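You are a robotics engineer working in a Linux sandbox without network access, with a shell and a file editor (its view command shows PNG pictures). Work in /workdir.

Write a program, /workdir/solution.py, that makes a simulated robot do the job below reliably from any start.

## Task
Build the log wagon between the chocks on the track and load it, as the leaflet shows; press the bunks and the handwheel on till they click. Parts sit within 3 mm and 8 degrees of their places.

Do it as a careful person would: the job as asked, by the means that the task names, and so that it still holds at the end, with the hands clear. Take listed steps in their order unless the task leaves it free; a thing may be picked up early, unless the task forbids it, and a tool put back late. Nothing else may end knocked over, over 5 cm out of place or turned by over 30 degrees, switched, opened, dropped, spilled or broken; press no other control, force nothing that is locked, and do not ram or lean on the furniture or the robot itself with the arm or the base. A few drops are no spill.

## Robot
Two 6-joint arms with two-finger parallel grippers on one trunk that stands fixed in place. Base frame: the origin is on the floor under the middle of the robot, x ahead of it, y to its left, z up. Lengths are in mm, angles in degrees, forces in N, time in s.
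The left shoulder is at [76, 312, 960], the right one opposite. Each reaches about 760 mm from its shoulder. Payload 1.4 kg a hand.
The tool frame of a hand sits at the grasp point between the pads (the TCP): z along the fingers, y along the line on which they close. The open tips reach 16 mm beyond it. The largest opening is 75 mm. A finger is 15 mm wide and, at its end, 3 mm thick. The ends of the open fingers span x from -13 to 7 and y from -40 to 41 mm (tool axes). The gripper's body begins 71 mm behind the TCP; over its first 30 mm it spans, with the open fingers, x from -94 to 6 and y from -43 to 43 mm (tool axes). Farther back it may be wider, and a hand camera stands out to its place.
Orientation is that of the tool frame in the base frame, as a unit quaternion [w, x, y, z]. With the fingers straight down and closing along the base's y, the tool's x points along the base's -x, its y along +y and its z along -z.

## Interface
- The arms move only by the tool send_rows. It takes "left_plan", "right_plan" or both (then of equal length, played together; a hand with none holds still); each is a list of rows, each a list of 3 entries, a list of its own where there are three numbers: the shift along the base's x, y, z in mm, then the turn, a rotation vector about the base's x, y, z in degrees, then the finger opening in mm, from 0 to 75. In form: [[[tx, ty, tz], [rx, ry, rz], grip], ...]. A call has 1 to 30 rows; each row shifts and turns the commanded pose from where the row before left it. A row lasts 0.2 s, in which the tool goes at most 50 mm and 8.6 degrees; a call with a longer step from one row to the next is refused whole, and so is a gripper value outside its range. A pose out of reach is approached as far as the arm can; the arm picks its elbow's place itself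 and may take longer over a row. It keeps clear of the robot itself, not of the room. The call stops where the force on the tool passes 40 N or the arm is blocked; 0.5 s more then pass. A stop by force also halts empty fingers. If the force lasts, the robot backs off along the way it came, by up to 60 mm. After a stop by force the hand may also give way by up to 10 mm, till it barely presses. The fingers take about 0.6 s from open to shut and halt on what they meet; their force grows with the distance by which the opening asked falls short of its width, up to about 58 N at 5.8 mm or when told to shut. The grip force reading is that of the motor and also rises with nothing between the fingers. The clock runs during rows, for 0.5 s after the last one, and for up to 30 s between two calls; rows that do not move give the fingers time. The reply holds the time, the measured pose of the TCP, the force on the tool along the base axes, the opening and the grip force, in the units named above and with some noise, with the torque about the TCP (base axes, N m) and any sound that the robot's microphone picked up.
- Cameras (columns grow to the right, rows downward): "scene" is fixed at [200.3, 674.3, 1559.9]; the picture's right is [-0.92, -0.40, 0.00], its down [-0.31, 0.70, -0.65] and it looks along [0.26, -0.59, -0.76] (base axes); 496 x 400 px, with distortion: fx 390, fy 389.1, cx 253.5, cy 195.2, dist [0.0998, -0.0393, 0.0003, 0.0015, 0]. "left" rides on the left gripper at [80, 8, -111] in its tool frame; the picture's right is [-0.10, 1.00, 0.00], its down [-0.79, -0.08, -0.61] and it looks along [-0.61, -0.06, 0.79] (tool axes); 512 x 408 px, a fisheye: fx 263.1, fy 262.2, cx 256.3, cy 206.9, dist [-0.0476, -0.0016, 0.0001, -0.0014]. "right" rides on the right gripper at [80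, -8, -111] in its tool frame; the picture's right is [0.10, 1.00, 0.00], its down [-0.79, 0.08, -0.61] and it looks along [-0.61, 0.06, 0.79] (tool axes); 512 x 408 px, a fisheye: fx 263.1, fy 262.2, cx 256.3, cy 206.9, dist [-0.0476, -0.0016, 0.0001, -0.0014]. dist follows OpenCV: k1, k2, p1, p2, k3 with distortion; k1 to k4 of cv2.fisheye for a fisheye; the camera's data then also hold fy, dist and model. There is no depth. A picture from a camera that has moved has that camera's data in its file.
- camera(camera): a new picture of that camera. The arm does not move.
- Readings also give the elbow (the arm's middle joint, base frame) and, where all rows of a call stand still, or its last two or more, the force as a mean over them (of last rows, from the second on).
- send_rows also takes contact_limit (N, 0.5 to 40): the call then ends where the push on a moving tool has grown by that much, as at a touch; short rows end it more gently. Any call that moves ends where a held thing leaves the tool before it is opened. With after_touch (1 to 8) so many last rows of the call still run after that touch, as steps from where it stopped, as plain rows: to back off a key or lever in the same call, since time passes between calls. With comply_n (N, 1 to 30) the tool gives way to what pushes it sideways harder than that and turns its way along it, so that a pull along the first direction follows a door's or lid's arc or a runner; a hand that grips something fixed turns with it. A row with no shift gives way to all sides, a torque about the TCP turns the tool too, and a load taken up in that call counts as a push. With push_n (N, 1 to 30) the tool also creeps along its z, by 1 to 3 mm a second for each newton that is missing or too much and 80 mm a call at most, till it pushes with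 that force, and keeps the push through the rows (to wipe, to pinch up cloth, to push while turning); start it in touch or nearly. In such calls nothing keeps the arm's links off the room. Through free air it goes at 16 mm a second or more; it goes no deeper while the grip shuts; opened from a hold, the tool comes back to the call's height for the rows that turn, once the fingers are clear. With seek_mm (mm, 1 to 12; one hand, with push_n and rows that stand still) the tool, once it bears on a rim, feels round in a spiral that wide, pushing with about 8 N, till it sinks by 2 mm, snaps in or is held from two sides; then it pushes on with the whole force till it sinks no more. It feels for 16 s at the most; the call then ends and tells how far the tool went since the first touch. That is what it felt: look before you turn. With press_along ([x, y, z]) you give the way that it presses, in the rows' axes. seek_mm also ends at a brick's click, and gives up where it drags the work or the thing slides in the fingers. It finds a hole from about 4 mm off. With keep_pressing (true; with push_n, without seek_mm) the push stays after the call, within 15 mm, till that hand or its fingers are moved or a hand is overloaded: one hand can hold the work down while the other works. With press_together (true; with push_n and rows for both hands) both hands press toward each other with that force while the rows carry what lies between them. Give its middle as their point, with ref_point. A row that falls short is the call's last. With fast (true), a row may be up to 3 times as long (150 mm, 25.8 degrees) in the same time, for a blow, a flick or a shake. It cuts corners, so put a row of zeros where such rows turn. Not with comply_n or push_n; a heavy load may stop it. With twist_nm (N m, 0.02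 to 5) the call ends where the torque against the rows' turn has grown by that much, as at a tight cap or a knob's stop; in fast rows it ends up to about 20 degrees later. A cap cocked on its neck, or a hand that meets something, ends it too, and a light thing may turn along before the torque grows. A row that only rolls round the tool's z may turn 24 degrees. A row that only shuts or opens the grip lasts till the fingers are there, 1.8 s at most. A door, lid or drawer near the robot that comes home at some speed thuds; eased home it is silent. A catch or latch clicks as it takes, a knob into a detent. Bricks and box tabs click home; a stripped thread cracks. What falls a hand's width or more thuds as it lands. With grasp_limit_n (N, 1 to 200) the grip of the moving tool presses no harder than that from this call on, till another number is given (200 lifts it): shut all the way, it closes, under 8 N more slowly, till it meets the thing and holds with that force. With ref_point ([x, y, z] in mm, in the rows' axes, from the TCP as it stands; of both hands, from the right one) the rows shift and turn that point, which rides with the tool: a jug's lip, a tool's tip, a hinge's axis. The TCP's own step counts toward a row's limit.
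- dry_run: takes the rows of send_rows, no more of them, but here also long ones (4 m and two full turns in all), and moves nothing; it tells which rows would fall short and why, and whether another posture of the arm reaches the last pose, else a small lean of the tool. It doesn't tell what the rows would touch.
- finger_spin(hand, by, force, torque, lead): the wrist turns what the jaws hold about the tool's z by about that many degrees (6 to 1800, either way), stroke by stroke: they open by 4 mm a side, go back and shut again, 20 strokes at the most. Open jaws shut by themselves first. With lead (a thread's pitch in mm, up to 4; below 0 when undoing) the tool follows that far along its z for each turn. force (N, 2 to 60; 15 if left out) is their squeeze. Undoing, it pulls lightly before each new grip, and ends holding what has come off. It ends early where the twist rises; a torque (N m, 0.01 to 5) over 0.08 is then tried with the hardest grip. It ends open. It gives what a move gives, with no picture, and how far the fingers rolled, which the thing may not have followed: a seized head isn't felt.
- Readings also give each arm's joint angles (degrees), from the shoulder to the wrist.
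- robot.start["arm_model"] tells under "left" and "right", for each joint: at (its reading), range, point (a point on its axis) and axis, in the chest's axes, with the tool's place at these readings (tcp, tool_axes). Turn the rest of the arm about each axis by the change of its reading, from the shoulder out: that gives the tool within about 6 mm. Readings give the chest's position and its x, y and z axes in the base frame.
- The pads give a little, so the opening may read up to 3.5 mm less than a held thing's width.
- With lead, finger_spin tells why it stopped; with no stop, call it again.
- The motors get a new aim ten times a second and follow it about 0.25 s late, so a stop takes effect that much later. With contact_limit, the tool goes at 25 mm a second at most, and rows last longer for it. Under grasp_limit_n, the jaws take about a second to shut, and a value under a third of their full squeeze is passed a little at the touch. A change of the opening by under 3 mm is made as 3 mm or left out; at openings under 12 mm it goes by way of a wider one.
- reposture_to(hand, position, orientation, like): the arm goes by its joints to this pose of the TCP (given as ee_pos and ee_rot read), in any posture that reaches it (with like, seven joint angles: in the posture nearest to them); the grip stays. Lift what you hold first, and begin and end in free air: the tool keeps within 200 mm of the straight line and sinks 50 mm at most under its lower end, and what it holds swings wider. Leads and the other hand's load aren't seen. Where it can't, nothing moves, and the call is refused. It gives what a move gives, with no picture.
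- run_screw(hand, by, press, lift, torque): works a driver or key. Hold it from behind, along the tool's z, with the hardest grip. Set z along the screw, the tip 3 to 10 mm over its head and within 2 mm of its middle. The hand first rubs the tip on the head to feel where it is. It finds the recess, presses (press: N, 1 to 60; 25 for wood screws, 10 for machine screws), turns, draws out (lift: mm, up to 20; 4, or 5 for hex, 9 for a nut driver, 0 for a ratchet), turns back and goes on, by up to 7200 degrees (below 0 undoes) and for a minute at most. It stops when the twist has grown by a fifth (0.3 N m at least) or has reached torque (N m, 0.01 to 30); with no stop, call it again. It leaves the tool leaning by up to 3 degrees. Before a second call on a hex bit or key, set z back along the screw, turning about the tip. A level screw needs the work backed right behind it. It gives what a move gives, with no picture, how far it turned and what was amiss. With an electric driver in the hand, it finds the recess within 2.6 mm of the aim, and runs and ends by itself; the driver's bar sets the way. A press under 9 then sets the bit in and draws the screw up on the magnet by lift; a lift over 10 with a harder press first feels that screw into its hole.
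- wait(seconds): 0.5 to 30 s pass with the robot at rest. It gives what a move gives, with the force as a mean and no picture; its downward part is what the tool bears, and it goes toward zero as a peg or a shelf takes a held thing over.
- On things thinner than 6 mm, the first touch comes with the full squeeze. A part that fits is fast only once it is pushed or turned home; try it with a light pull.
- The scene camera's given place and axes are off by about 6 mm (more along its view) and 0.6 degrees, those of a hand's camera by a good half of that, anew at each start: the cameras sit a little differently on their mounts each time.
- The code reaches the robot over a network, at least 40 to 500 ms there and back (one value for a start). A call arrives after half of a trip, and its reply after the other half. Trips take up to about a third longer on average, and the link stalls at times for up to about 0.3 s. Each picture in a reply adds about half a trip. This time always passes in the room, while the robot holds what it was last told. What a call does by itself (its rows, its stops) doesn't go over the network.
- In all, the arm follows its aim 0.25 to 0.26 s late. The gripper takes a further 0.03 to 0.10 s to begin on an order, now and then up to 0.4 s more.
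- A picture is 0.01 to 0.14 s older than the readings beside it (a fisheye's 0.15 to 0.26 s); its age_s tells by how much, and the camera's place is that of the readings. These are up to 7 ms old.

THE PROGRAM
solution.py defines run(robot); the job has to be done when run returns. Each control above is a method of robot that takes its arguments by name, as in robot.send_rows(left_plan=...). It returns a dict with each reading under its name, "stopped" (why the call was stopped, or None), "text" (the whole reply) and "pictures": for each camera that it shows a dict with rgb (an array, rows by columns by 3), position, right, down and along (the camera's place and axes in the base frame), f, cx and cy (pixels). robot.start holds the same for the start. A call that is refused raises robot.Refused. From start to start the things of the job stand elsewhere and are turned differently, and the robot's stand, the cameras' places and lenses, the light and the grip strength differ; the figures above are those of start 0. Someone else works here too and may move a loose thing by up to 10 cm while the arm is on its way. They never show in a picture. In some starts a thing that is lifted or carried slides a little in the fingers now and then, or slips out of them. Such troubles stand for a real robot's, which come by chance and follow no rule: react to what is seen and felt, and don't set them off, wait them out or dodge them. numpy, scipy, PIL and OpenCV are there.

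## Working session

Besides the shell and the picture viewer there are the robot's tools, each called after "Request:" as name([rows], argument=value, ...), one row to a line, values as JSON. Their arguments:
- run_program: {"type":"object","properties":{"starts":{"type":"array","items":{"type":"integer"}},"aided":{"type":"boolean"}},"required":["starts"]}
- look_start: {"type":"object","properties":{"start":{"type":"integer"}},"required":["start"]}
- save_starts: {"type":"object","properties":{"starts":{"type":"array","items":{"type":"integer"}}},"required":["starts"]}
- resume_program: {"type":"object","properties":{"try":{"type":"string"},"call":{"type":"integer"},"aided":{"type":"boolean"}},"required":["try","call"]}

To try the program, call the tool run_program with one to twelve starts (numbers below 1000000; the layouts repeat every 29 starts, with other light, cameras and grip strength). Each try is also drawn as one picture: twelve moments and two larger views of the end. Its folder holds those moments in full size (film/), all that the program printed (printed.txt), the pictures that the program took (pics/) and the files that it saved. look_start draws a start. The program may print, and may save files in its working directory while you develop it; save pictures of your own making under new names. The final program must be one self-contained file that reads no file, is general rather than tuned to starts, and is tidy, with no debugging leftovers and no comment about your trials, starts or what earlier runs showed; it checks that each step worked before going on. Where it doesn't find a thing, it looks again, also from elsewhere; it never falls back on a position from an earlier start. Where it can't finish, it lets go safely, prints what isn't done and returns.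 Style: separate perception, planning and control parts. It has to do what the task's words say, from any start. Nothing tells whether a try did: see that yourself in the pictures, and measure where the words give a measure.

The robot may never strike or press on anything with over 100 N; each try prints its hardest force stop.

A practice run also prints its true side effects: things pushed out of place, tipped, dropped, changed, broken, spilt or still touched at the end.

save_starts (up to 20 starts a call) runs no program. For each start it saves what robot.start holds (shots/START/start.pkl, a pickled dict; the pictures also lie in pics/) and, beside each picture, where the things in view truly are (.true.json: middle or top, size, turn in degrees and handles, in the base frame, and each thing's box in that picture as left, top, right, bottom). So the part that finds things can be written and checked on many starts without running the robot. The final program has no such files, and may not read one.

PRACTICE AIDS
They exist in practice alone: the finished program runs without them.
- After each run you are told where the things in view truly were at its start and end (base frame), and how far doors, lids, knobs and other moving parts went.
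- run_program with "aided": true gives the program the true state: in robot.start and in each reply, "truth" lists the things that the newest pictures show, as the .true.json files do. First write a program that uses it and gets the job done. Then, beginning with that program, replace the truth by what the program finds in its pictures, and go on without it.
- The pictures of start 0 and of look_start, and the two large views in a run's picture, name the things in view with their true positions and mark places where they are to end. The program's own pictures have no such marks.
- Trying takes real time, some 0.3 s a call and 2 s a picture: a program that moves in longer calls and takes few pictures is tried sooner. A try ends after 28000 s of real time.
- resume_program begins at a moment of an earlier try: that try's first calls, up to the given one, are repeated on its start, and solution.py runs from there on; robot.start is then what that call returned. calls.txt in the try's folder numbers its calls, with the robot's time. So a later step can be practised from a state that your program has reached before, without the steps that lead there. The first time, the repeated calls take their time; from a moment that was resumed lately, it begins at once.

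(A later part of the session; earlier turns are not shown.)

```bash
cd /workdir; wc -l src/*; cat src/00_head* src/30_arm* src/40_paths*
```

```text
   101 src/00_head.py
   156 src/05_solids.py
   176 src/10_camera.py
    52 src/12_fingers.py
   155 src/15_fit.py
    57 src/16_register.py
   250 src/20_parts.py
   250 src/22_find.py
    86 src/24_scene.py
   149 src/30_arm.py
   191 src/40_paths.py
   187 src/42_grasps.py
    70 src/43_pushes.py
   227 src/50_hand.py
   181 src/60_worker.py
   102 src/61_search.py
   141 src/62_place.py
   170 src/70_job.py
  2701 total
"""Builds the log wagon on the chocked track and loads it, as the leaflet shows.

Perception registers each hand picture to the grid of the cutting mat and fits models of the parts to it.
Planning chooses grasps that the arms can reach at both the pick and the place, clear of everything else.
Control drives the soft arms by their readings and checks each step. Lengths in mm, angles in degrees.
"""
import collections
import contextlib
import copy
import itertools

import cv2
import numpy as np
from scipy import linalg, ndimage
from scipy.sparse import csgraph
from scipy.spatial.transform import Rotation

# ======================================================================================================
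# Geometry
# ======================================================================================================

EX, EY, EZ = np.eye(3)
SIDES = (-1, 1)


def unit(v):
    v = np.asarray(v, float)
    return v / (np.linalg.norm(v, axis=-1, keepdims=True) + 1e-12)


def turn(rotvec_rad):
    return cv2.Rodrigues(np.asarray(rotvec_rad, float))[0]


def turns(axis, radians):
    """Rotation matrices about one unit axis, for an array of angles."""
    cross = np.cross(np.eye(3), axis)
    angle = np.asarray(radians, float)[..., None, None]
    return np.eye(3) + np.sin(angle) * cross + (1 - np.cos(angle)) * (cross @ cross)


def about(axis, degrees):
    return turn(unit(axis) * np.radians(degrees))


def rotvec(rot):
    return Rotation.from_matrix(rot).as_rotvec()


def pose(position=(0, 0, 0), rot=None):
    t = np.eye(4)
    t[:3, 3] = position
    if rot is not None:
        t[:3, :3] = rot
    return t


def flat_pose(x, y, z, yaw=0.0):
    return pose((x, y, z), about(EZ, yaw))


def spun(axis, degrees):
    return pose(rot=about(axis, degrees))


def inverse(t):
    return pose(-t[:3, :3].T @ t[:3, 3], t[:3, :3].T)


def apply(t, points):
    return np.asarray(points, float) @ t[:3, :3].T + t[:3, 3]


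def shifted(t, shift):
    return pose(t[:3, 3] + shift, t[:3, :3])


def nudged(t, step):
    """The pose shifted by step[:3] and turned about its own origin by the rotation vector step[3:] (rad)."""
    return pose(t[:3, 3] + step[:3], turn(step[3:]) @ t[:3, :3])


def difference(a, b):
    """The step that nudges pose b into pose a."""
    return np.r_[a[:3, 3] - b[:3, 3], rotvec(a[:3, :3] @ b[:3, :3].T)]


def gap(a, b):
    """Distance (mm) and angle (degrees) between two poses."""
    step = difference(a, b)
    return np.linalg.norm(step[:3]), np.degrees(np.linalg.norm(step[3:]))


def yaw_of(t):
    return np.degrees(np.arctan2(t[1, 0], t[0, 0]))


def wrapped(value, period=360.0):
    return (value + period / 2) % period - period / 2


# ======================================================================================================
# The arms' geometry, and how their true poses differ from their readings
# ======================================================================================================

JOINTS = [0, 1, 3, 4, 5, 6]


def read_pose(reading, side):
    w, x, y, z = reading[side + "_ee_rot"]
    return pose(reading[side + "_ee_pos"], Rotation.from_quat([x, y, z, w]).as_matrix())


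class Kinematics:
    """Six joints: one upright, three parallel, and two that cross in the wrist."""

    def __init__(self, start, side):
        model = start["arm_model"][side]
        chest = pose(start["chest position"], np.array(start["chest axes"]).T)
        self.rest = np.array(model["at"])[JOINTS]
        self.limits = np.array(model["range"])[JOINTS]
        self.points = apply(chest, np.array(model["point"])[JOINTS])
        self.axes = unit(np.array(model["axis"])[JOINTS] @ chest[:3, :3].T)
        self.tool = chest @ pose(model["tcp"], np.array(model["tool_axes"]).T)
        self.tool[:3, :3] = Rotation.from_matrix(self.tool[:3, :3]).as_matrix()
        self.wrist = self.points[5] + self.axes[5] * ((self.points[4] - self.points[5]) @ self.axes[5])
        self.plane = np.cross(self.axes[0], self.axes[1]) + 1j * self.axes[0]
        self.links = np.diff(self.points[1:4] @ self.plane)
        self.straight = self.rest[2] + np.degrees(np.angle(self.links[0] / self.links[1]))

    def chain(self, q):
        """Tool poses, and the joints' points and axes, for an array of joint angles."""
        q = np.radians(np.asarray(q, float) - self.rest)
        t = np.broadcast_to(np.eye(4), q.shape[:-1] + (4, 4))
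        points, axes = [], []
        for k in range(6):
            points.append(t[..., :3, :3] @ self.points[k] + t[..., :3, 3])
            axes.append(t[..., :3, :3] @ self.axes[k])
            step = np.zeros(t.shape) + np.eye(4)
            step[..., :3, :3] = turns(self.axes[k], q[..., k])
            step[..., :3, 3] = self.points[k] - step[..., :3, :3] @ self.points[k]
            t = t @ step
        return t @ self.tool, np.stack(points, -2), np.stack(axes, -2)

    def forward(self, q):
        return self.chain(q)[0]

    def solve(self, t):
        """Joint angles, elbow up, for an array of tool poses; the elbow is straight where one is too far."""
        def angle(axis, a, b):
            return np.arctan2(np.cross(a, b) @ axis, (a * b).sum(-1) - (a @ axis) * (b @ axis))

        up, normal, bend, roll = self.axes[[0, 1, 4, 5]]
        move = np.asarray(t) @ inverse(self.tool)
        wrist = move[..., :3, :3] @ self.wrist + move[..., :3, 3] - self.points[0]
        swing = angle(up, self.wrist - self.points[0], wrist)
        back = turns(up, -swing)
        wrist, rot = (back @ wrist[..., None])[..., 0] + self.points[0], back @ move[..., :3, :3]
        rest = angle(bend, normal, roll)
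        flex = np.sign(rest) * np.arccos(np.clip(rot @ roll @ normal, -1, 1)) - rest
        pitch = angle(normal, turns(bend, flex) @ roll, rot @ roll)
        twist = angle(roll, bend, turns(bend, -flex) @ turns(normal, -pitch) @ rot @ bend)
        target = (wrist - turns(normal, pitch) @ (self.wrist - self.points[3]) - self.points[1]) @ self.plane
        a, b = self.links
        cosine = (np.abs(target) ** 2 - abs(a) ** 2 - abs(b) ** 2) / (2 * abs(a * b))
        elbow = np.angle(a / b) + np.arccos(np.clip(cosine, -1, 1))
        shoulder = np.angle(target / (a + b * np.exp(1j * elbow)))
        change = np.stack([swing, shoulder, elbow, pitch - shoulder - elbow, flex, twist], -1)
        middle = self.limits.mean(1)
        return middle + wrapped(self.rest + np.degrees(change) - middle)

    def spare(self, q):
        """Degrees left to the nearest joint limit; a nearly straight elbow counts as one."""
        low = np.maximum(self.limits[:, 0], [-180, -180, self.straight + 10, -180, 20, -180])
        high = np.minimum(self.limits[:, 1], [180, 180, 180, 180, 160, 180])
        return np.minimum(q - low, high - q).min(-1)


class Calibration:
    """Learns, picture by picture, where an arm's camera truly is when the motors give a reading.

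    The state holds the joints' offsets, their sag under gravity, the offset of the mat's coordinates,
    an error of the camera's mount, and a remainder that holds only near the present posture."""

    MASSES = (1.5, 1.0, 0.5, 0.4, 0.7)
    REMAINDER = np.r_[[1.0] * 3, np.radians([0.3] * 3)]
    ORIGIN = slice(12, 15)

    def __init__(self, kinematics):
        self.kinematics, self.mount, self.posture = kinematics, np.eye(4), None
        self.state = np.r_[np.zeros(6), 0, 0.03, 0.08, 0.4, 0.6, 0, np.zeros(15)]
        spread = np.r_[0.5, 0.6, 0.45, 2.5, 2.2, 2.6, 0.01, 0.05, 0.07, 0.35, 0.9, 0.6, 20, 20, 2,
                       [0.5] * 3, np.radians([0.5] * 3), self.REMAINDER]
        self.covariance = np.diag(spread ** 2)

    def _gravity(self, tool, points, axes):
        centres = [*(points[1:4] + points[2:5]) / 2, points[5], apply(tool, (-45, 0, -90))]
        return np.array([sum(axes[j] @ np.cross(centres[k] - points[j], -9.81e-3 * self.MASSES[k] * EZ)
                             for k in range(max(j - 1, 0), 5)) for j in range(6)])

    def _near(self, q):
        return 1.0 if self.posture is None else np.exp(-(np.linalg.norm(q - self.posture) / 45) ** 2)

    def _predict(self, read):
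        """The camera's pose at a reading of the tool's pose, and its derivative by the state."""
        q = self.kinematics.solve(read)
        plain = self.kinematics.chain(q)
        load = self._gravity(*plain)
        tool, points, axes = self.kinematics.chain(q + self.state[:6] + self.state[6:12] * load)
        camera = tool @ inverse(plain[0]) @ read @ self.mount @ nudged(np.eye(4), self.state[15:21])
        joints = np.radians(np.c_[np.cross(axes, camera[:3, 3] - points), axes].T)
        jacobian = np.c_[joints, joints * load, np.eye(6, 3), np.kron(np.eye(2), camera[:3, :3]), np.eye(6)]
        return nudged(shifted(camera, self.state[self.ORIGIN]), self._near(q) * self.state[21:]), jacobian

    def share_origin(self, other):
        """Takes over what the other arm has learnt of the mat's coordinates."""
        k = self.ORIGIN
        self.state[k], self.covariance[k, k] = other.state[k], other.covariance[k, k] + np.eye(3)

    def tool(self, read):
        return self._predict(read)[0] @ inverse(self.mount)

    def reading_for(self, tool):
        read = tool
        for _ in range(3):
            read = read @ inverse(self.tool(read)) @ tool
        return read

    def expect(self, read):
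        """The camera's pose at this reading, with its covariance."""
        q = self.kinematics.solve(read)
        kept = 0.95 * self._near(q)
        self.state[21:] *= kept / 0.95
        self.covariance[21:] *= kept
        self.covariance[:, 21:] *= kept
        self.covariance[21:, 21:] += np.diag((1 - kept ** 2) * self.REMAINDER ** 2)
        self.posture = q
        camera, jacobian = self._predict(read)
        return camera, jacobian @ self.covariance @ jacobian.T

    def learn(self, read, camera, covariance):
        """Takes in the camera's pose and its covariance, as they are once a picture has been fitted."""
        state, spread = self.state.copy(), self.covariance
        for _ in range(3):
            expected, jacobian = self._predict(read)
            before = jacobian @ spread @ jacobian.T
            gain = spread @ jacobian.T @ np.linalg.inv(before)
            self.state = state + gain @ (difference(camera, expected) + jacobian @ (self.state - state))
        values, vectors = np.linalg.eigh(before - covariance)
        self.covariance = spread - gain @ (vectors * np.maximum(values, 0)) @ vectors.T @ gain.T
# ======================================================================================================
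# Planning: room for the arm
# ======================================================================================================

DOWN = np.diag([-1.0, 1.0, -1.0])
PARKED = np.array([-28.0, 5, 104, 60, 90, 0])
PLINTH = box((-200, 166), both_ways(440), (0, 908))


def finger_spheres():
    """Rows of (x, distance from the pad's plane, z, radius, margin) that fill a finger."""
    rows, z = [], Fingers.Z[-1] - 1.2
    while z > Fingers.Z[0]:
        radius = np.interp(z, Fingers.Z, Fingers.THICK) / 2
        front, back = Fingers.FRONT - radius, np.interp(z, Fingers.Z, Fingers.BACK) + radius
        margin = np.interp(z, (-40, 8), (2.5, 0.5))
        rows += [(x, radius, z, radius, margin) for x in np.linspace(back, front, int((front - back) / radius / 2) + 2)]
        z -= 1.7 * radius
    return np.array(rows)


FINGER_SPHERES = finger_spheres()


class Arm:
    """An arm as the planner sees it: true joint angles, in the mat's coordinates."""

    def __init__(self, start, side):
        self.side = side
        self.kinematics = Kinematics(start, side)
        self.calibration = Calibration(self.kinematics)

    @property
    def origin(self):
        return self.calibration.state[Calibration.ORIGIN]

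    @property
    def mount(self):
        return self.calibration.mount

    @property
    def base(self):
        return self.kinematics.points[0] + self.origin

    def solve(self, tools):
        return self.kinematics.solve(pose(-self.origin) @ tools)

    def forward(self, q):
        return pose(self.origin) @ self.kinematics.forward(q)

    def spare(self, q):
        return self.kinematics.spare(q - self.calibration.state[:6] * [0, 0, 0, 1, 1, 1])

    def spheres(self, q, opening):
        """Spheres that fill the arm at an array of postures: centres, radii, and the margins they want."""
        tool, points, axes = self.kinematics.chain(q)
        fingers = [FINGER_SPHERES * [1, side, 1, 1, 1] + [0, side * opening / 2, 0, 0, 0] for side in SIDES]
        lens = self.mount[:3, 3]
        body = [(x, y, -80, 13, 2) for x in np.linspace(-82, -6, 4) for y in np.linspace(-34, 34, 5)]
        body += [(-44, 0, z, 33, 4) for z in (-110, -135, -160)] + [(-80, 0, -102, 20, 3)]
        body += [(*p, 6, 3) for p in np.linspace((-5, 0, -125), lens - 12 * self.mount[:3, 2], 7)[:-1]]
        body += [(*lens - 12 * self.mount[:3, 2], 17, 2)]
        hand = np.concatenate([*fingers, body])
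        centres = hand[:, :3] @ tool[..., :3, :3].swapaxes(-1, -2) + tool[..., None, :3, 3]
        links = [points[..., a, :] + share * (points[..., a + 1, :] - points[..., a, :])
                 for a in (1, 2) for share in np.linspace(0.2, 1, 5)]
        links += [points[..., 4, :], points[..., 4, :] - 30 * axes[..., 4, :]]
        return (np.concatenate([centres, np.stack(links, -2)], -2) + self.origin,
                np.r_[hand[:, 3], [44] * 10, 36, 36], np.r_[hand[:, 4], [8] * 12])

    def solids(self, q, opening):
        """The arm as an obstacle for the other one."""
        tool, points, axes = self.kinematics.chain(q)
        hand = union([Fingers(opening).body, box((-95, 8), both_ways(max(opening / 2 + 26, 47)), (-95, -60)),
                      cylinder((-44, 0, -90), (-44, 0, -200), 34),
                      box((-20, 104), self.mount[1, 3] + np.array([-16, 16]), (-138, -100))])
        links = [cylinder(points[k] - 40 * unit(points[k + 1] - points[k]),
                          points[k + 1] + 40 * unit(points[k + 1] - points[k]), 45) for k in (1, 2)]
        links.append(cylinder(points[4] + 30 * axes[4], points[4] - 70 * axes[4], 36))
        return (hand.at(tool) + union(links)).at(pose(self.origin))

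    def own_room(self, q):
        """Room between the hand and the robot's plinth and upper arm, which the robot judges by its readings."""
        tool, points, axes = self.kinematics.chain(q - self.calibration.state[:6])
        hand = np.array([(-44, 0, -110, 37), (-44, 0, -160, 37), (-80, 0, -102, 23), (0, 0, -20, 45), (0, 0, -70, 40),
                         (*self.mount[:3, 3] - 12 * self.mount[:3, 2], 19)])
        centres = hand[:, :3] @ tool[:, :3, :3].swapaxes(1, 2) + tool[:, None, :3, 3]
        centres = np.concatenate([centres, points[:, 3:5], (points[:, 4] - 30 * axes[:, 4])[:, None]], 1)
        shoulder, link = points[:, 1:2], points[:, 2:3] - points[:, 1:2]
        along = np.clip(((centres - shoulder) * link).sum(2) / (link * link).sum(2), -0.2, 1)
        to_link = np.linalg.norm(centres - shoulder - along[..., None] * link, axis=2) - 58
        to_plinth = PLINTH.distance(centres.reshape(-1, 3)).reshape(len(q), -1)
        return (np.minimum(to_link, to_plinth) - np.r_[hand[:, 3], 52, 44, 44]).min(1)

    def clearance(self, q, opening, obstacles, load=None):
        """Room (mm) beyond the margins, for each of a list of postures; load is points in the tool's axes."""
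        centres, radii, margins = self.spheres(q, opening)
        need = radii + margins
        room = self.own_room(q)
        room[room >= 0] = 30.0
        if load is not None:
            tools = self.forward(q)
            centres = np.concatenate([centres, load @ tools[:, :3, :3].swapaxes(1, 2) + tools[:, None, :3, 3]], 1)
            need = np.r_[need, np.zeros(len(load))]
        low, high = centres.min(0), centres.max(0)
        for group in np.array_split(np.argsort(need), 4):
            a, b = low[group].min(0), high[group].max(0)
            near = obstacles.near((a + b) / 2, np.linalg.norm(b - a) / 2 + need[group].max() + 30)
            distance = near.distance(centres[:, group].reshape(-1, 3)).reshape(len(q), -1)
            room = np.minimum(room, (distance - need[group]).min(1))
        return room


def plan_path(arm, start, goal, opening, obstacles, load=None, roundabout=True):
    """Postures that lead from start to goal with room to spare, or None."""
    ends, sway = np.array([start, goal]), np.array([1, 1, 0.7, 0.5, 0.5, 0.4])
    end_room = arm.clearance(ends, opening, obstacles, load)
    end_tools = arm.forward(ends)

    def roomy(q):
        away = np.linalg.norm(arm.forward(q)[:, None, :3, 3] - end_tools[:, :3, 3], axis=2)
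        need = np.minimum((np.minimum(end_room, 0.5 * end_room) - 0.5 + 0.15 * away).min(1), 14)
        return arm.clearance(q, opening, obstacles, load) >= need

    def free(a, b):
        q = np.linspace(a, b, int(np.abs((b - a) * sway).max() / 1.5) + 2)
        return all(roomy(part).all() for part in (q[::5], q))

    if free(start, goal):
        return [goal]
    lifts = np.pad([(-4, -2, 4), (-9, 0, 4), (-16, 5, 4), (-25, 16, 0), (-38, 32, 0), (-55, 50, 0)], ((0, 0), (1, 2)))
    nodes = np.concatenate([*ends[:, None] + lifts, *(arm.solve(pose(height * EZ) @ end_tools) for height in (25, 60, 120))])
    scatter = np.random.default_rng(0).normal(size=(160, 6)) * np.linspace(4, 22, 160)[:, None] / sway
    for vias in (nodes, np.r_[nodes, np.resize(np.r_[ends, ends, nodes[4:8]], scatter.shape) + scatter])[:1 + roundabout]:
        vias = vias[(arm.spare(vias) > -3) & (vias[:, 2] < 150)]
        route = shortest_route(np.concatenate([ends, vias[roomy(vias)] if len(vias) else vias]), sway, free)
        if route is not None:
            return route
    return None


def shortest_route(nodes, scale, free):
    """The nodes after the first on the shortest free way to the second, or None; legs are judged only when needed."""
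    lengths = np.linalg.norm((nodes[:, None] - nodes) * scale, axis=2) + 3
    judged = {}
    for _ in range(300):
        before = csgraph.dijkstra(lengths, indices=1, return_predecessors=True)[1]
        if before[0] < 0:
            break
        route = [0]
        while route[-1] != 1:
            route.append(before[route[-1]])
        for a, b in zip(route, route[1:]):
            if (a, b) not in judged:
                judged[a, b] = judged[b, a] = free(nodes[a], nodes[b])
            if not judged[a, b]:
                lengths[a, b] = lengths[b, a] = 0
                break
        else:
            return list(nodes[route[1:]])
    return None


def parked(arm, room):
    """A posture in which the arm is folded up and swung as far aside as the room allows."""
    postures = PARKED + np.outer(np.arange(0, 41, 5), np.eye(6)[0])
    return postures[np.argmax(arm.clearance(postures, 75, room) > 12)]


def plan_views(arm, target, opening, obstacles, distance, elevation, azimuths=(0,), fault=None):
    """Postures from which the camera sees the target from about one of those ways, the best first.

    Azimuth 0 is from the shoulder. fault tells what else speaks against a place of the camera."""
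    bearing = np.degrees(np.arctan2(*(target - arm.base)[1::-1]))
    tools, costs = [], []
    asides = sorted({azimuth + aside for azimuth in azimuths for aside in (0, -20, 20, -40, 40)})
    slopes = [slope for slope in elevation - np.array([0, 10, 20, 32, -10, -20]) if 14 < slope < 86]
    for far, slope, aside in itertools.product((1.0, 1.2, 1.5, 1.9), slopes, asides):
        heading = about(EZ, bearing + aside)
        eye = target - far * distance * heading @ about(EY, slope) @ EX
        cost = 6 * (far - 1) + ((slope - elevation) / 16) ** 2 + (np.abs(aside - np.array(azimuths)).min() / 35) ** 2
        cost += fault(eye) if fault else 0
        for off in (12, 22, 32):
            rot = heading @ about(EY, slope - off - np.degrees(np.arcsin(arm.mount[2, 2]))) @ DOWN
            tools.append(pose(eye - rot @ arm.mount[:3, 3], rot))
            costs.append(cost + ((off - 22) / 16) ** 2)
    q = arm.solve(np.array(tools))
    order = np.argsort(costs + (np.maximum(q[:, 0] - 45, 0) / 12) ** 2)
    order = order[(arm.spare(q[order]) > 8) & (q[order, 2] < 140)]
    for batch in np.array_split(order, len(order) // 12 + 1) if len(order) else ():
        yield from q[batch[(arm.clearance(q[batch], opening, obstacles) > 12) & (arm.own_room(q[batch]) > 8)]]
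```

```bash
cd /workdir; cat src/42_grasps* src/43_pushes*
```

```text
# ======================================================================================================
# Planning: grasps, and the way of a part to its place
# ======================================================================================================

HOVER = 28.0
DETOUR = 2.0
Site = collections.namedtuple("Site", "pose obstacles gap final", defaults=[False])
Hold = collections.namedtuple("Hold", "cost grip tool opening")
Transfer = collections.namedtuple("Transfer", "cost arm take put stage", defaults=[None])


def way_out(tool):
    """The way in which open fingers leave a part: as nearly upward as their pads allow."""
    return unit(EZ - tool[:3, 1] * tool[2, 1])


def stretch_cost(arm, tools):
    """What it costs to have the tool at each pose and a little above it; infinite out of reach."""
    low, high = (arm.solve(pose(height * EZ) @ tools) for height in (0, 18))
    spare = np.minimum(arm.spare(low), arm.spare(high))
    inward = np.maximum(low[:, 0] - 45, 0)
    return np.where((spare > -2) & (inward < 22), (np.maximum(16 - spare, 0) / 9) ** 2 + (inward / 12) ** 2, np.inf)


class Holds:
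    """All ways for one arm to hold a part at a site; their room is worked out only when it is asked for.

    The tool's poses that have been tried in vain cost more."""

    def __init__(self, arm, kind, site, ways, tried=(), need=0.0):
        self.arm, self.kind, self.site, self.ways, self.need = arm, kind, site, ways, need
        tilts = kind.tilts if site.final else {}
        self.tools = site.pose @ np.array([*kind.symmetries, *tilts.values()]) @ np.array([grip.pose for grip in ways])[:, None]
        self.costs = np.full(self.tools.shape[:2], np.inf)
        upright = self.tools[..., 2, 2] < -0.3
        if upright.any():
            roll = np.degrees(np.arcsin(np.abs(self.tools[upright][:, 2, 1])))
            self.costs[upright] = stretch_cost(arm, self.tools[upright]) + (roll / 22) ** 2
        self.costs += np.r_[np.zeros(len(kind.symmetries)), (np.array(list(tilts)) / 3) ** 2]
        for tool in tried:
            self.costs += 3 * np.exp(-(((self.tools - tool) / [0.3, 0.3, 0.3, 25]) ** 2).sum((2, 3)))
        self.least = self.costs.min(1)
        self.obstacles = site.obstacles + kind.shape.body.at(site.pose)
        self.known = {}

    def best(self, k):
        """The best hold with the k-th grip, or None."""
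        if k not in self.known:
            self.known[k] = self._search(k)
        return self.known[k]

    def offers(self, limit=np.inf, fitting=False):
        """Whether there is a hold that costs less than the limit."""
        return any(self.least[k] + self.ways[k].cost < limit and self.best(k) and self.best(k).cost + self.ways[k].cost < limit
                   for k in np.argsort(self.least) if self.ways[k].fitting or not fitting)

    def _search(self, k):
        order = np.argsort(self.costs[k])[:16]
        order = order[np.isfinite(self.costs[k, order])]
        grip, found = self.ways[k], None
        if not len(order):
            return None
        for play in {self.site.gap, min(self.site.gap, 3.5), 2.0}:
            opening, tools = max(min(grip.width + 2 * play, 75), 12.5), self.tools[k, order]
            costs = self.costs[k, order] + 0.3 * (self.site.gap - play) + (play < 3)
            if found is not None and costs.min() > found.cost:
                continue
            rooms = self.arm.clearance(self.arm.solve(tools), opening, self.obstacles)
            costs += (np.maximum(2.5 - rooms, 0) / 2) ** 2
            for j in np.argsort(costs):
                if rooms[j] < self.need or found is not None and costs[j] > found.cost:
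                    continue
                way = [shifted(tools[j], way_out(tools[j]) * height) for height in (7, 15, HOVER)]
                if self.arm.clearance(self.arm.solve(np.array(way)), opening, self.obstacles).min() >= self.need:
                    found = Hold(costs[j], grip, tools[j], opening)
        return found


def pairings(takes, puts, fitting):
    """The least that each grip of each arm can cost at two sites, as (cost, grip's number, holds, holds)."""
    return [(cost, k, take, put) for take in takes for put in puts if take.arm is put.arm
            for k, cost in enumerate(take.least + put.least + [grip.cost for grip in take.ways])
            if cost < np.inf and (take.ways[k].fitting or not fitting)]


def best_transfer(options, limit=np.inf):
    """The cheapest of the pairings that has room at both sites, or None."""
    best = None
    for least, k, takes, puts in sorted(options, key=lambda option: option[0]):
        if least >= limit:
            break
        if puts.best(k) and takes.best(k):
            cost = takes.ways[k].cost + takes.best(k).cost + puts.best(k).cost
            if cost < limit:
                best, limit = Transfer(cost, takes.arm, takes.best(k), puts.best(k)), cost
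    return best


def stages(kind, spots, obstacles):
    """Ways to set a part down on the mat at one of the spots, clear of the obstacles."""
    for spot, rest in itertools.product(spots, kind.rests):
        seen = []
        for yaw in range(0, 360, 30):
            released, settled = (flat_pose(*spot, MAT_Z, yaw) @ t for t in rest)
            if all(gap(kind.nearest(released, other), other)[1] > 5 for other in seen):
                seen.append(released)
                if obstacles.distance(apply(settled, kind.shape.skin)).min() > 14:
                    yield Rest(released, settled)


def as_it_lies(part):
    """The part's kind with rough grips, which pinch it whichever way it is turned, and with its present rest."""
    kind, hull = copy.copy(part.kind), apply(part.pose, part.kind.shape.hull) - part.centre
    kind.symmetries, kind.axis, kind.grips = np.eye(4)[None], None, []
    kind.rests = [Rest(kind.lying(part.pose[:3, :3], 2), kind.lying(part.pose[:3, :3]))]
    for closing in turns(EZ, np.radians(range(0, 360, 15))) @ EY:
        low, high = np.sort(hull @ closing)[[0, -1]]
        middle = part.centre + closing * (low + high) / 2
        ways = grips(high - low, closing, -EZ, [middle, middle + 2.5 * EZ], LEANS, fitting=False, cost=(high - low) / 10)
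        kind.grips += [grip._replace(pose=inverse(part.pose) @ grip.pose, rough=True) for grip in ways if grip.width < 62]
    return kind


class Route:
    """Plans how a part gets from where it lies to its place: at once, or by way of the mat."""

    def __init__(self, arms, fitters, part, kind, goal, scene, tried):
        self.arms, self.part, self.kind, self.scene, self.tried = arms, part, kind, scene, tried
        self.obstacles = scene.room + scene.solids(part)
        self.takes, self.puts = self.holds(arms, part.pose, 8), self.holds(fitters, goal, 4, True)

    def holds(self, arms, t, play, final=False):
        return [Holds(arm, self.kind, Site(t, self.obstacles, play, final), self.kind.grips, self.tried) for arm in arms]

    def stages(self, topple):
        found = stages(self.kind, self.scene.free_spots(self.part), self.scene.solids(self.part))
        return [stage for stage in found if topple or np.array_equal(*stage)]

    def direct(self, limit=np.inf):
        return best_transfer(pairings(self.takes, self.puts, True), limit)

    def staged(self, limit=np.inf):
        """The first transfer of the best way by the mat, with the cost of both."""
        options, best = [], None
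        for stage in self.stages(False) if any(puts.offers(limit, True) for puts in self.puts) and self.can_take() else ():
            holds = self.holds(self.arms, stage.settled, 6)
            legs = pairings(self.takes, holds, False), pairings(holds, self.puts, True)
            if all(legs):
                options.append(([min(option[0] for option in leg) for leg in legs], legs, stage))
        for least, legs, stage in sorted(options, key=lambda option: sum(option[0]))[:24]:
            first = sum(least) < limit and best_transfer(legs[0], limit - least[1])
            second = first and best_transfer(legs[1], limit - first.cost)
            if second:
                best = first._replace(cost=first.cost + second.cost, stage=stage)
                limit = best.cost - 0.5
        return best

    def can_take(self):
        return any(takes.offers() for takes in self.takes)

    def nearer(self):
        """A transfer to the mat that leaves the part more upright, or else just in the open."""
        options = []
        for stage in self.stages(True) if self.can_take() else ():
            leg = pairings(self.takes, self.holds(self.arms, stage.released, 3), False)
            if leg:
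                options.append((min(option[0] for option in leg) + 12 * (1 - stage.settled[2, 2]), leg, stage))
        for _, leg, stage in sorted(options, key=lambda option: option[0])[:40]:
            first = best_transfer(leg)
            if first:
                return first._replace(stage=stage)
        return None


def plan_release(arm, part, width, t, obstacles, final=False):
    """How an arm can have the part that it holds at a pose and let go of it there, or None."""
    return Holds(arm, part.kind, Site(t, obstacles, 7, final), [Grip(inverse(part.own), width, 0.0, True)], need=-2.2).best(0)


def plan_putting_away(arm, part, width, scene):
    """A stage on which an arm can let go of the part that it holds: upright, or else just as it is held."""
    spots, others = scene.free_spots(part), scene.solids(part)
    options = sorted(stages(part.kind, spots, others), key=lambda stage: -stage.released[2, 2])
    options += [Rest(*[flat_pose(*spot, MAT_Z) @ part.kind.lying(part.pose[:3, :3], 5)] * 2) for spot in spots]
    holds = ((plan_release(arm, part, width, stage.released, scene.room + others), stage) for stage in options)
    best = min(itertools.islice((pair for pair in holds if pair[0]), 6), key=lambda pair: pair[0].cost, default=None)
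# ======================================================================================================
# Planning: work with the shut fingertips
# ======================================================================================================

TIP_CORNERS = np.array([(x, y, 16.0) for x in (-4.5, 6.5) for y in (-2.4, 2.4)])
Touch = collections.namedtuple("Touch", "cost arm tool tip")
Drag = collections.namedtuple("Drag", "cost touch shift")


def touches(arm, point, yaws, leans, rolls):
    """Ways to stand the shut fingertips on a point, the most upright and least stretched first."""
    bearing = np.degrees(np.arctan2(*(point - arm.base)[1::-1]))
    yaw, lean, roll = np.radians(np.array(list(itertools.product(bearing + np.array(yaws), leans, rolls))).T)
    tools = np.tile(np.eye(4), (len(yaw), 1, 1))
    tools[:, :3, :3] = turns(EZ, yaw) @ turns(EY, -lean) @ DOWN @ turns(EZ, roll)
    heights = tools[:, 2, :3] @ TIP_CORNERS.T
    weights = np.exp(heights.min(1, keepdims=True) - heights)
    tips = weights / weights.sum(1, keepdims=True) @ TIP_CORNERS
    tools[:, :3, 3] = point - np.einsum("nij,nj->ni", tools[:, :3, :3], tips)
    q = arm.solve(tools)
    spare = arm.spare(q)
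    costs = (lean / 0.45) ** 2 + (np.maximum(16 - spare, 0) / 9) ** 2 + (np.maximum(q[:, 0] - 45, 0) / 12) ** 2
    return [Touch(costs[k], arm, tools[k], tips[k]) for k in np.argsort(costs) if spare[k] > -3 and q[k, 0] < 67]


def first_roomy(options, obstacles, shifts, need):
    """The first of the touches that has room with its tool at each of these shifts, or None."""
    for first in range(0, len(options), 60):
        left = options[first:first + 60]
        for shift in shifts:
            if left:
                arm = left[0].arm
                q = arm.solve(pose(shift) @ np.array([touch.tool for touch in left]))
                fine = (arm.clearance(q, 0, obstacles) > need) & (arm.spare(q) > -6)
                left = list(itertools.compress(left, fine))
        if left:
            return left[0]
    return None


def plan_touch(arm, point, obstacles):
    """How the shut fingertips can bear straight down on a point; or None."""
    options = touches(arm, point, range(-180, 180, 30), range(0, 51, 10), range(-180, 180, 20))
    return first_roomy(options, obstacles, np.outer((4, 12, HOVER), EZ), 2)


def top_of(part, spot):
    """The highest point of a part over a spot, or None."""
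    points = np.array([(*spot, z) for z in part.centre[2] + np.arange(45, -10, -0.5)])
    return next(iter(points[part.solids.distance(points) < 0]), None)


def plan_drag(arm, part, scene):
    """How the shut fingertips can drag a part that can't be grasped to where it lies nearer and freer; or None."""
    others, skin = scene.solids(part), apply(part.pose, part.kind.shape.skin) + 2.5 * EZ
    inward, ways = unit((arm.base - part.centre) * [1, 1, 0]), []
    for angle, length in itertools.product(range(-180, 180, 15), range(30, 111, 20)):
        shift = length * about(EZ, angle) @ inward
        if others.distance(np.concatenate([skin + share * shift for share in np.linspace(0.2, 1, 9)])).min() > 1:
            end = part.centre + shift
            reach, room = np.linalg.norm((end - arm.base)[:2]), others.distance(skin + shift + 9 * EZ).min()
            ways.append((max(reach - 560, 260 - reach, 0) / 10 + max(40 - room, 0) / 5 + length / 40, shift))
    for cost, shift in sorted(ways, key=lambda way: way[0])[:12]:
        for behind in (4, 0, -4, -8):
            point = top_of(part, (part.centre - behind * unit(shift))[:2])
            options = [] if point is None else touches(arm, point, (-15, 0, 15), range(0, 73, 4), range(-100, 101, 10))
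            touch = first_roomy(options, scene.room + others, [0 * EZ, shift, shift / 2, 12 * EZ, shift + 20 * EZ], 1)
            if touch:
                return Drag(cost + touch.cost / 3 - behind / 4, touch, shift)
    return None
```

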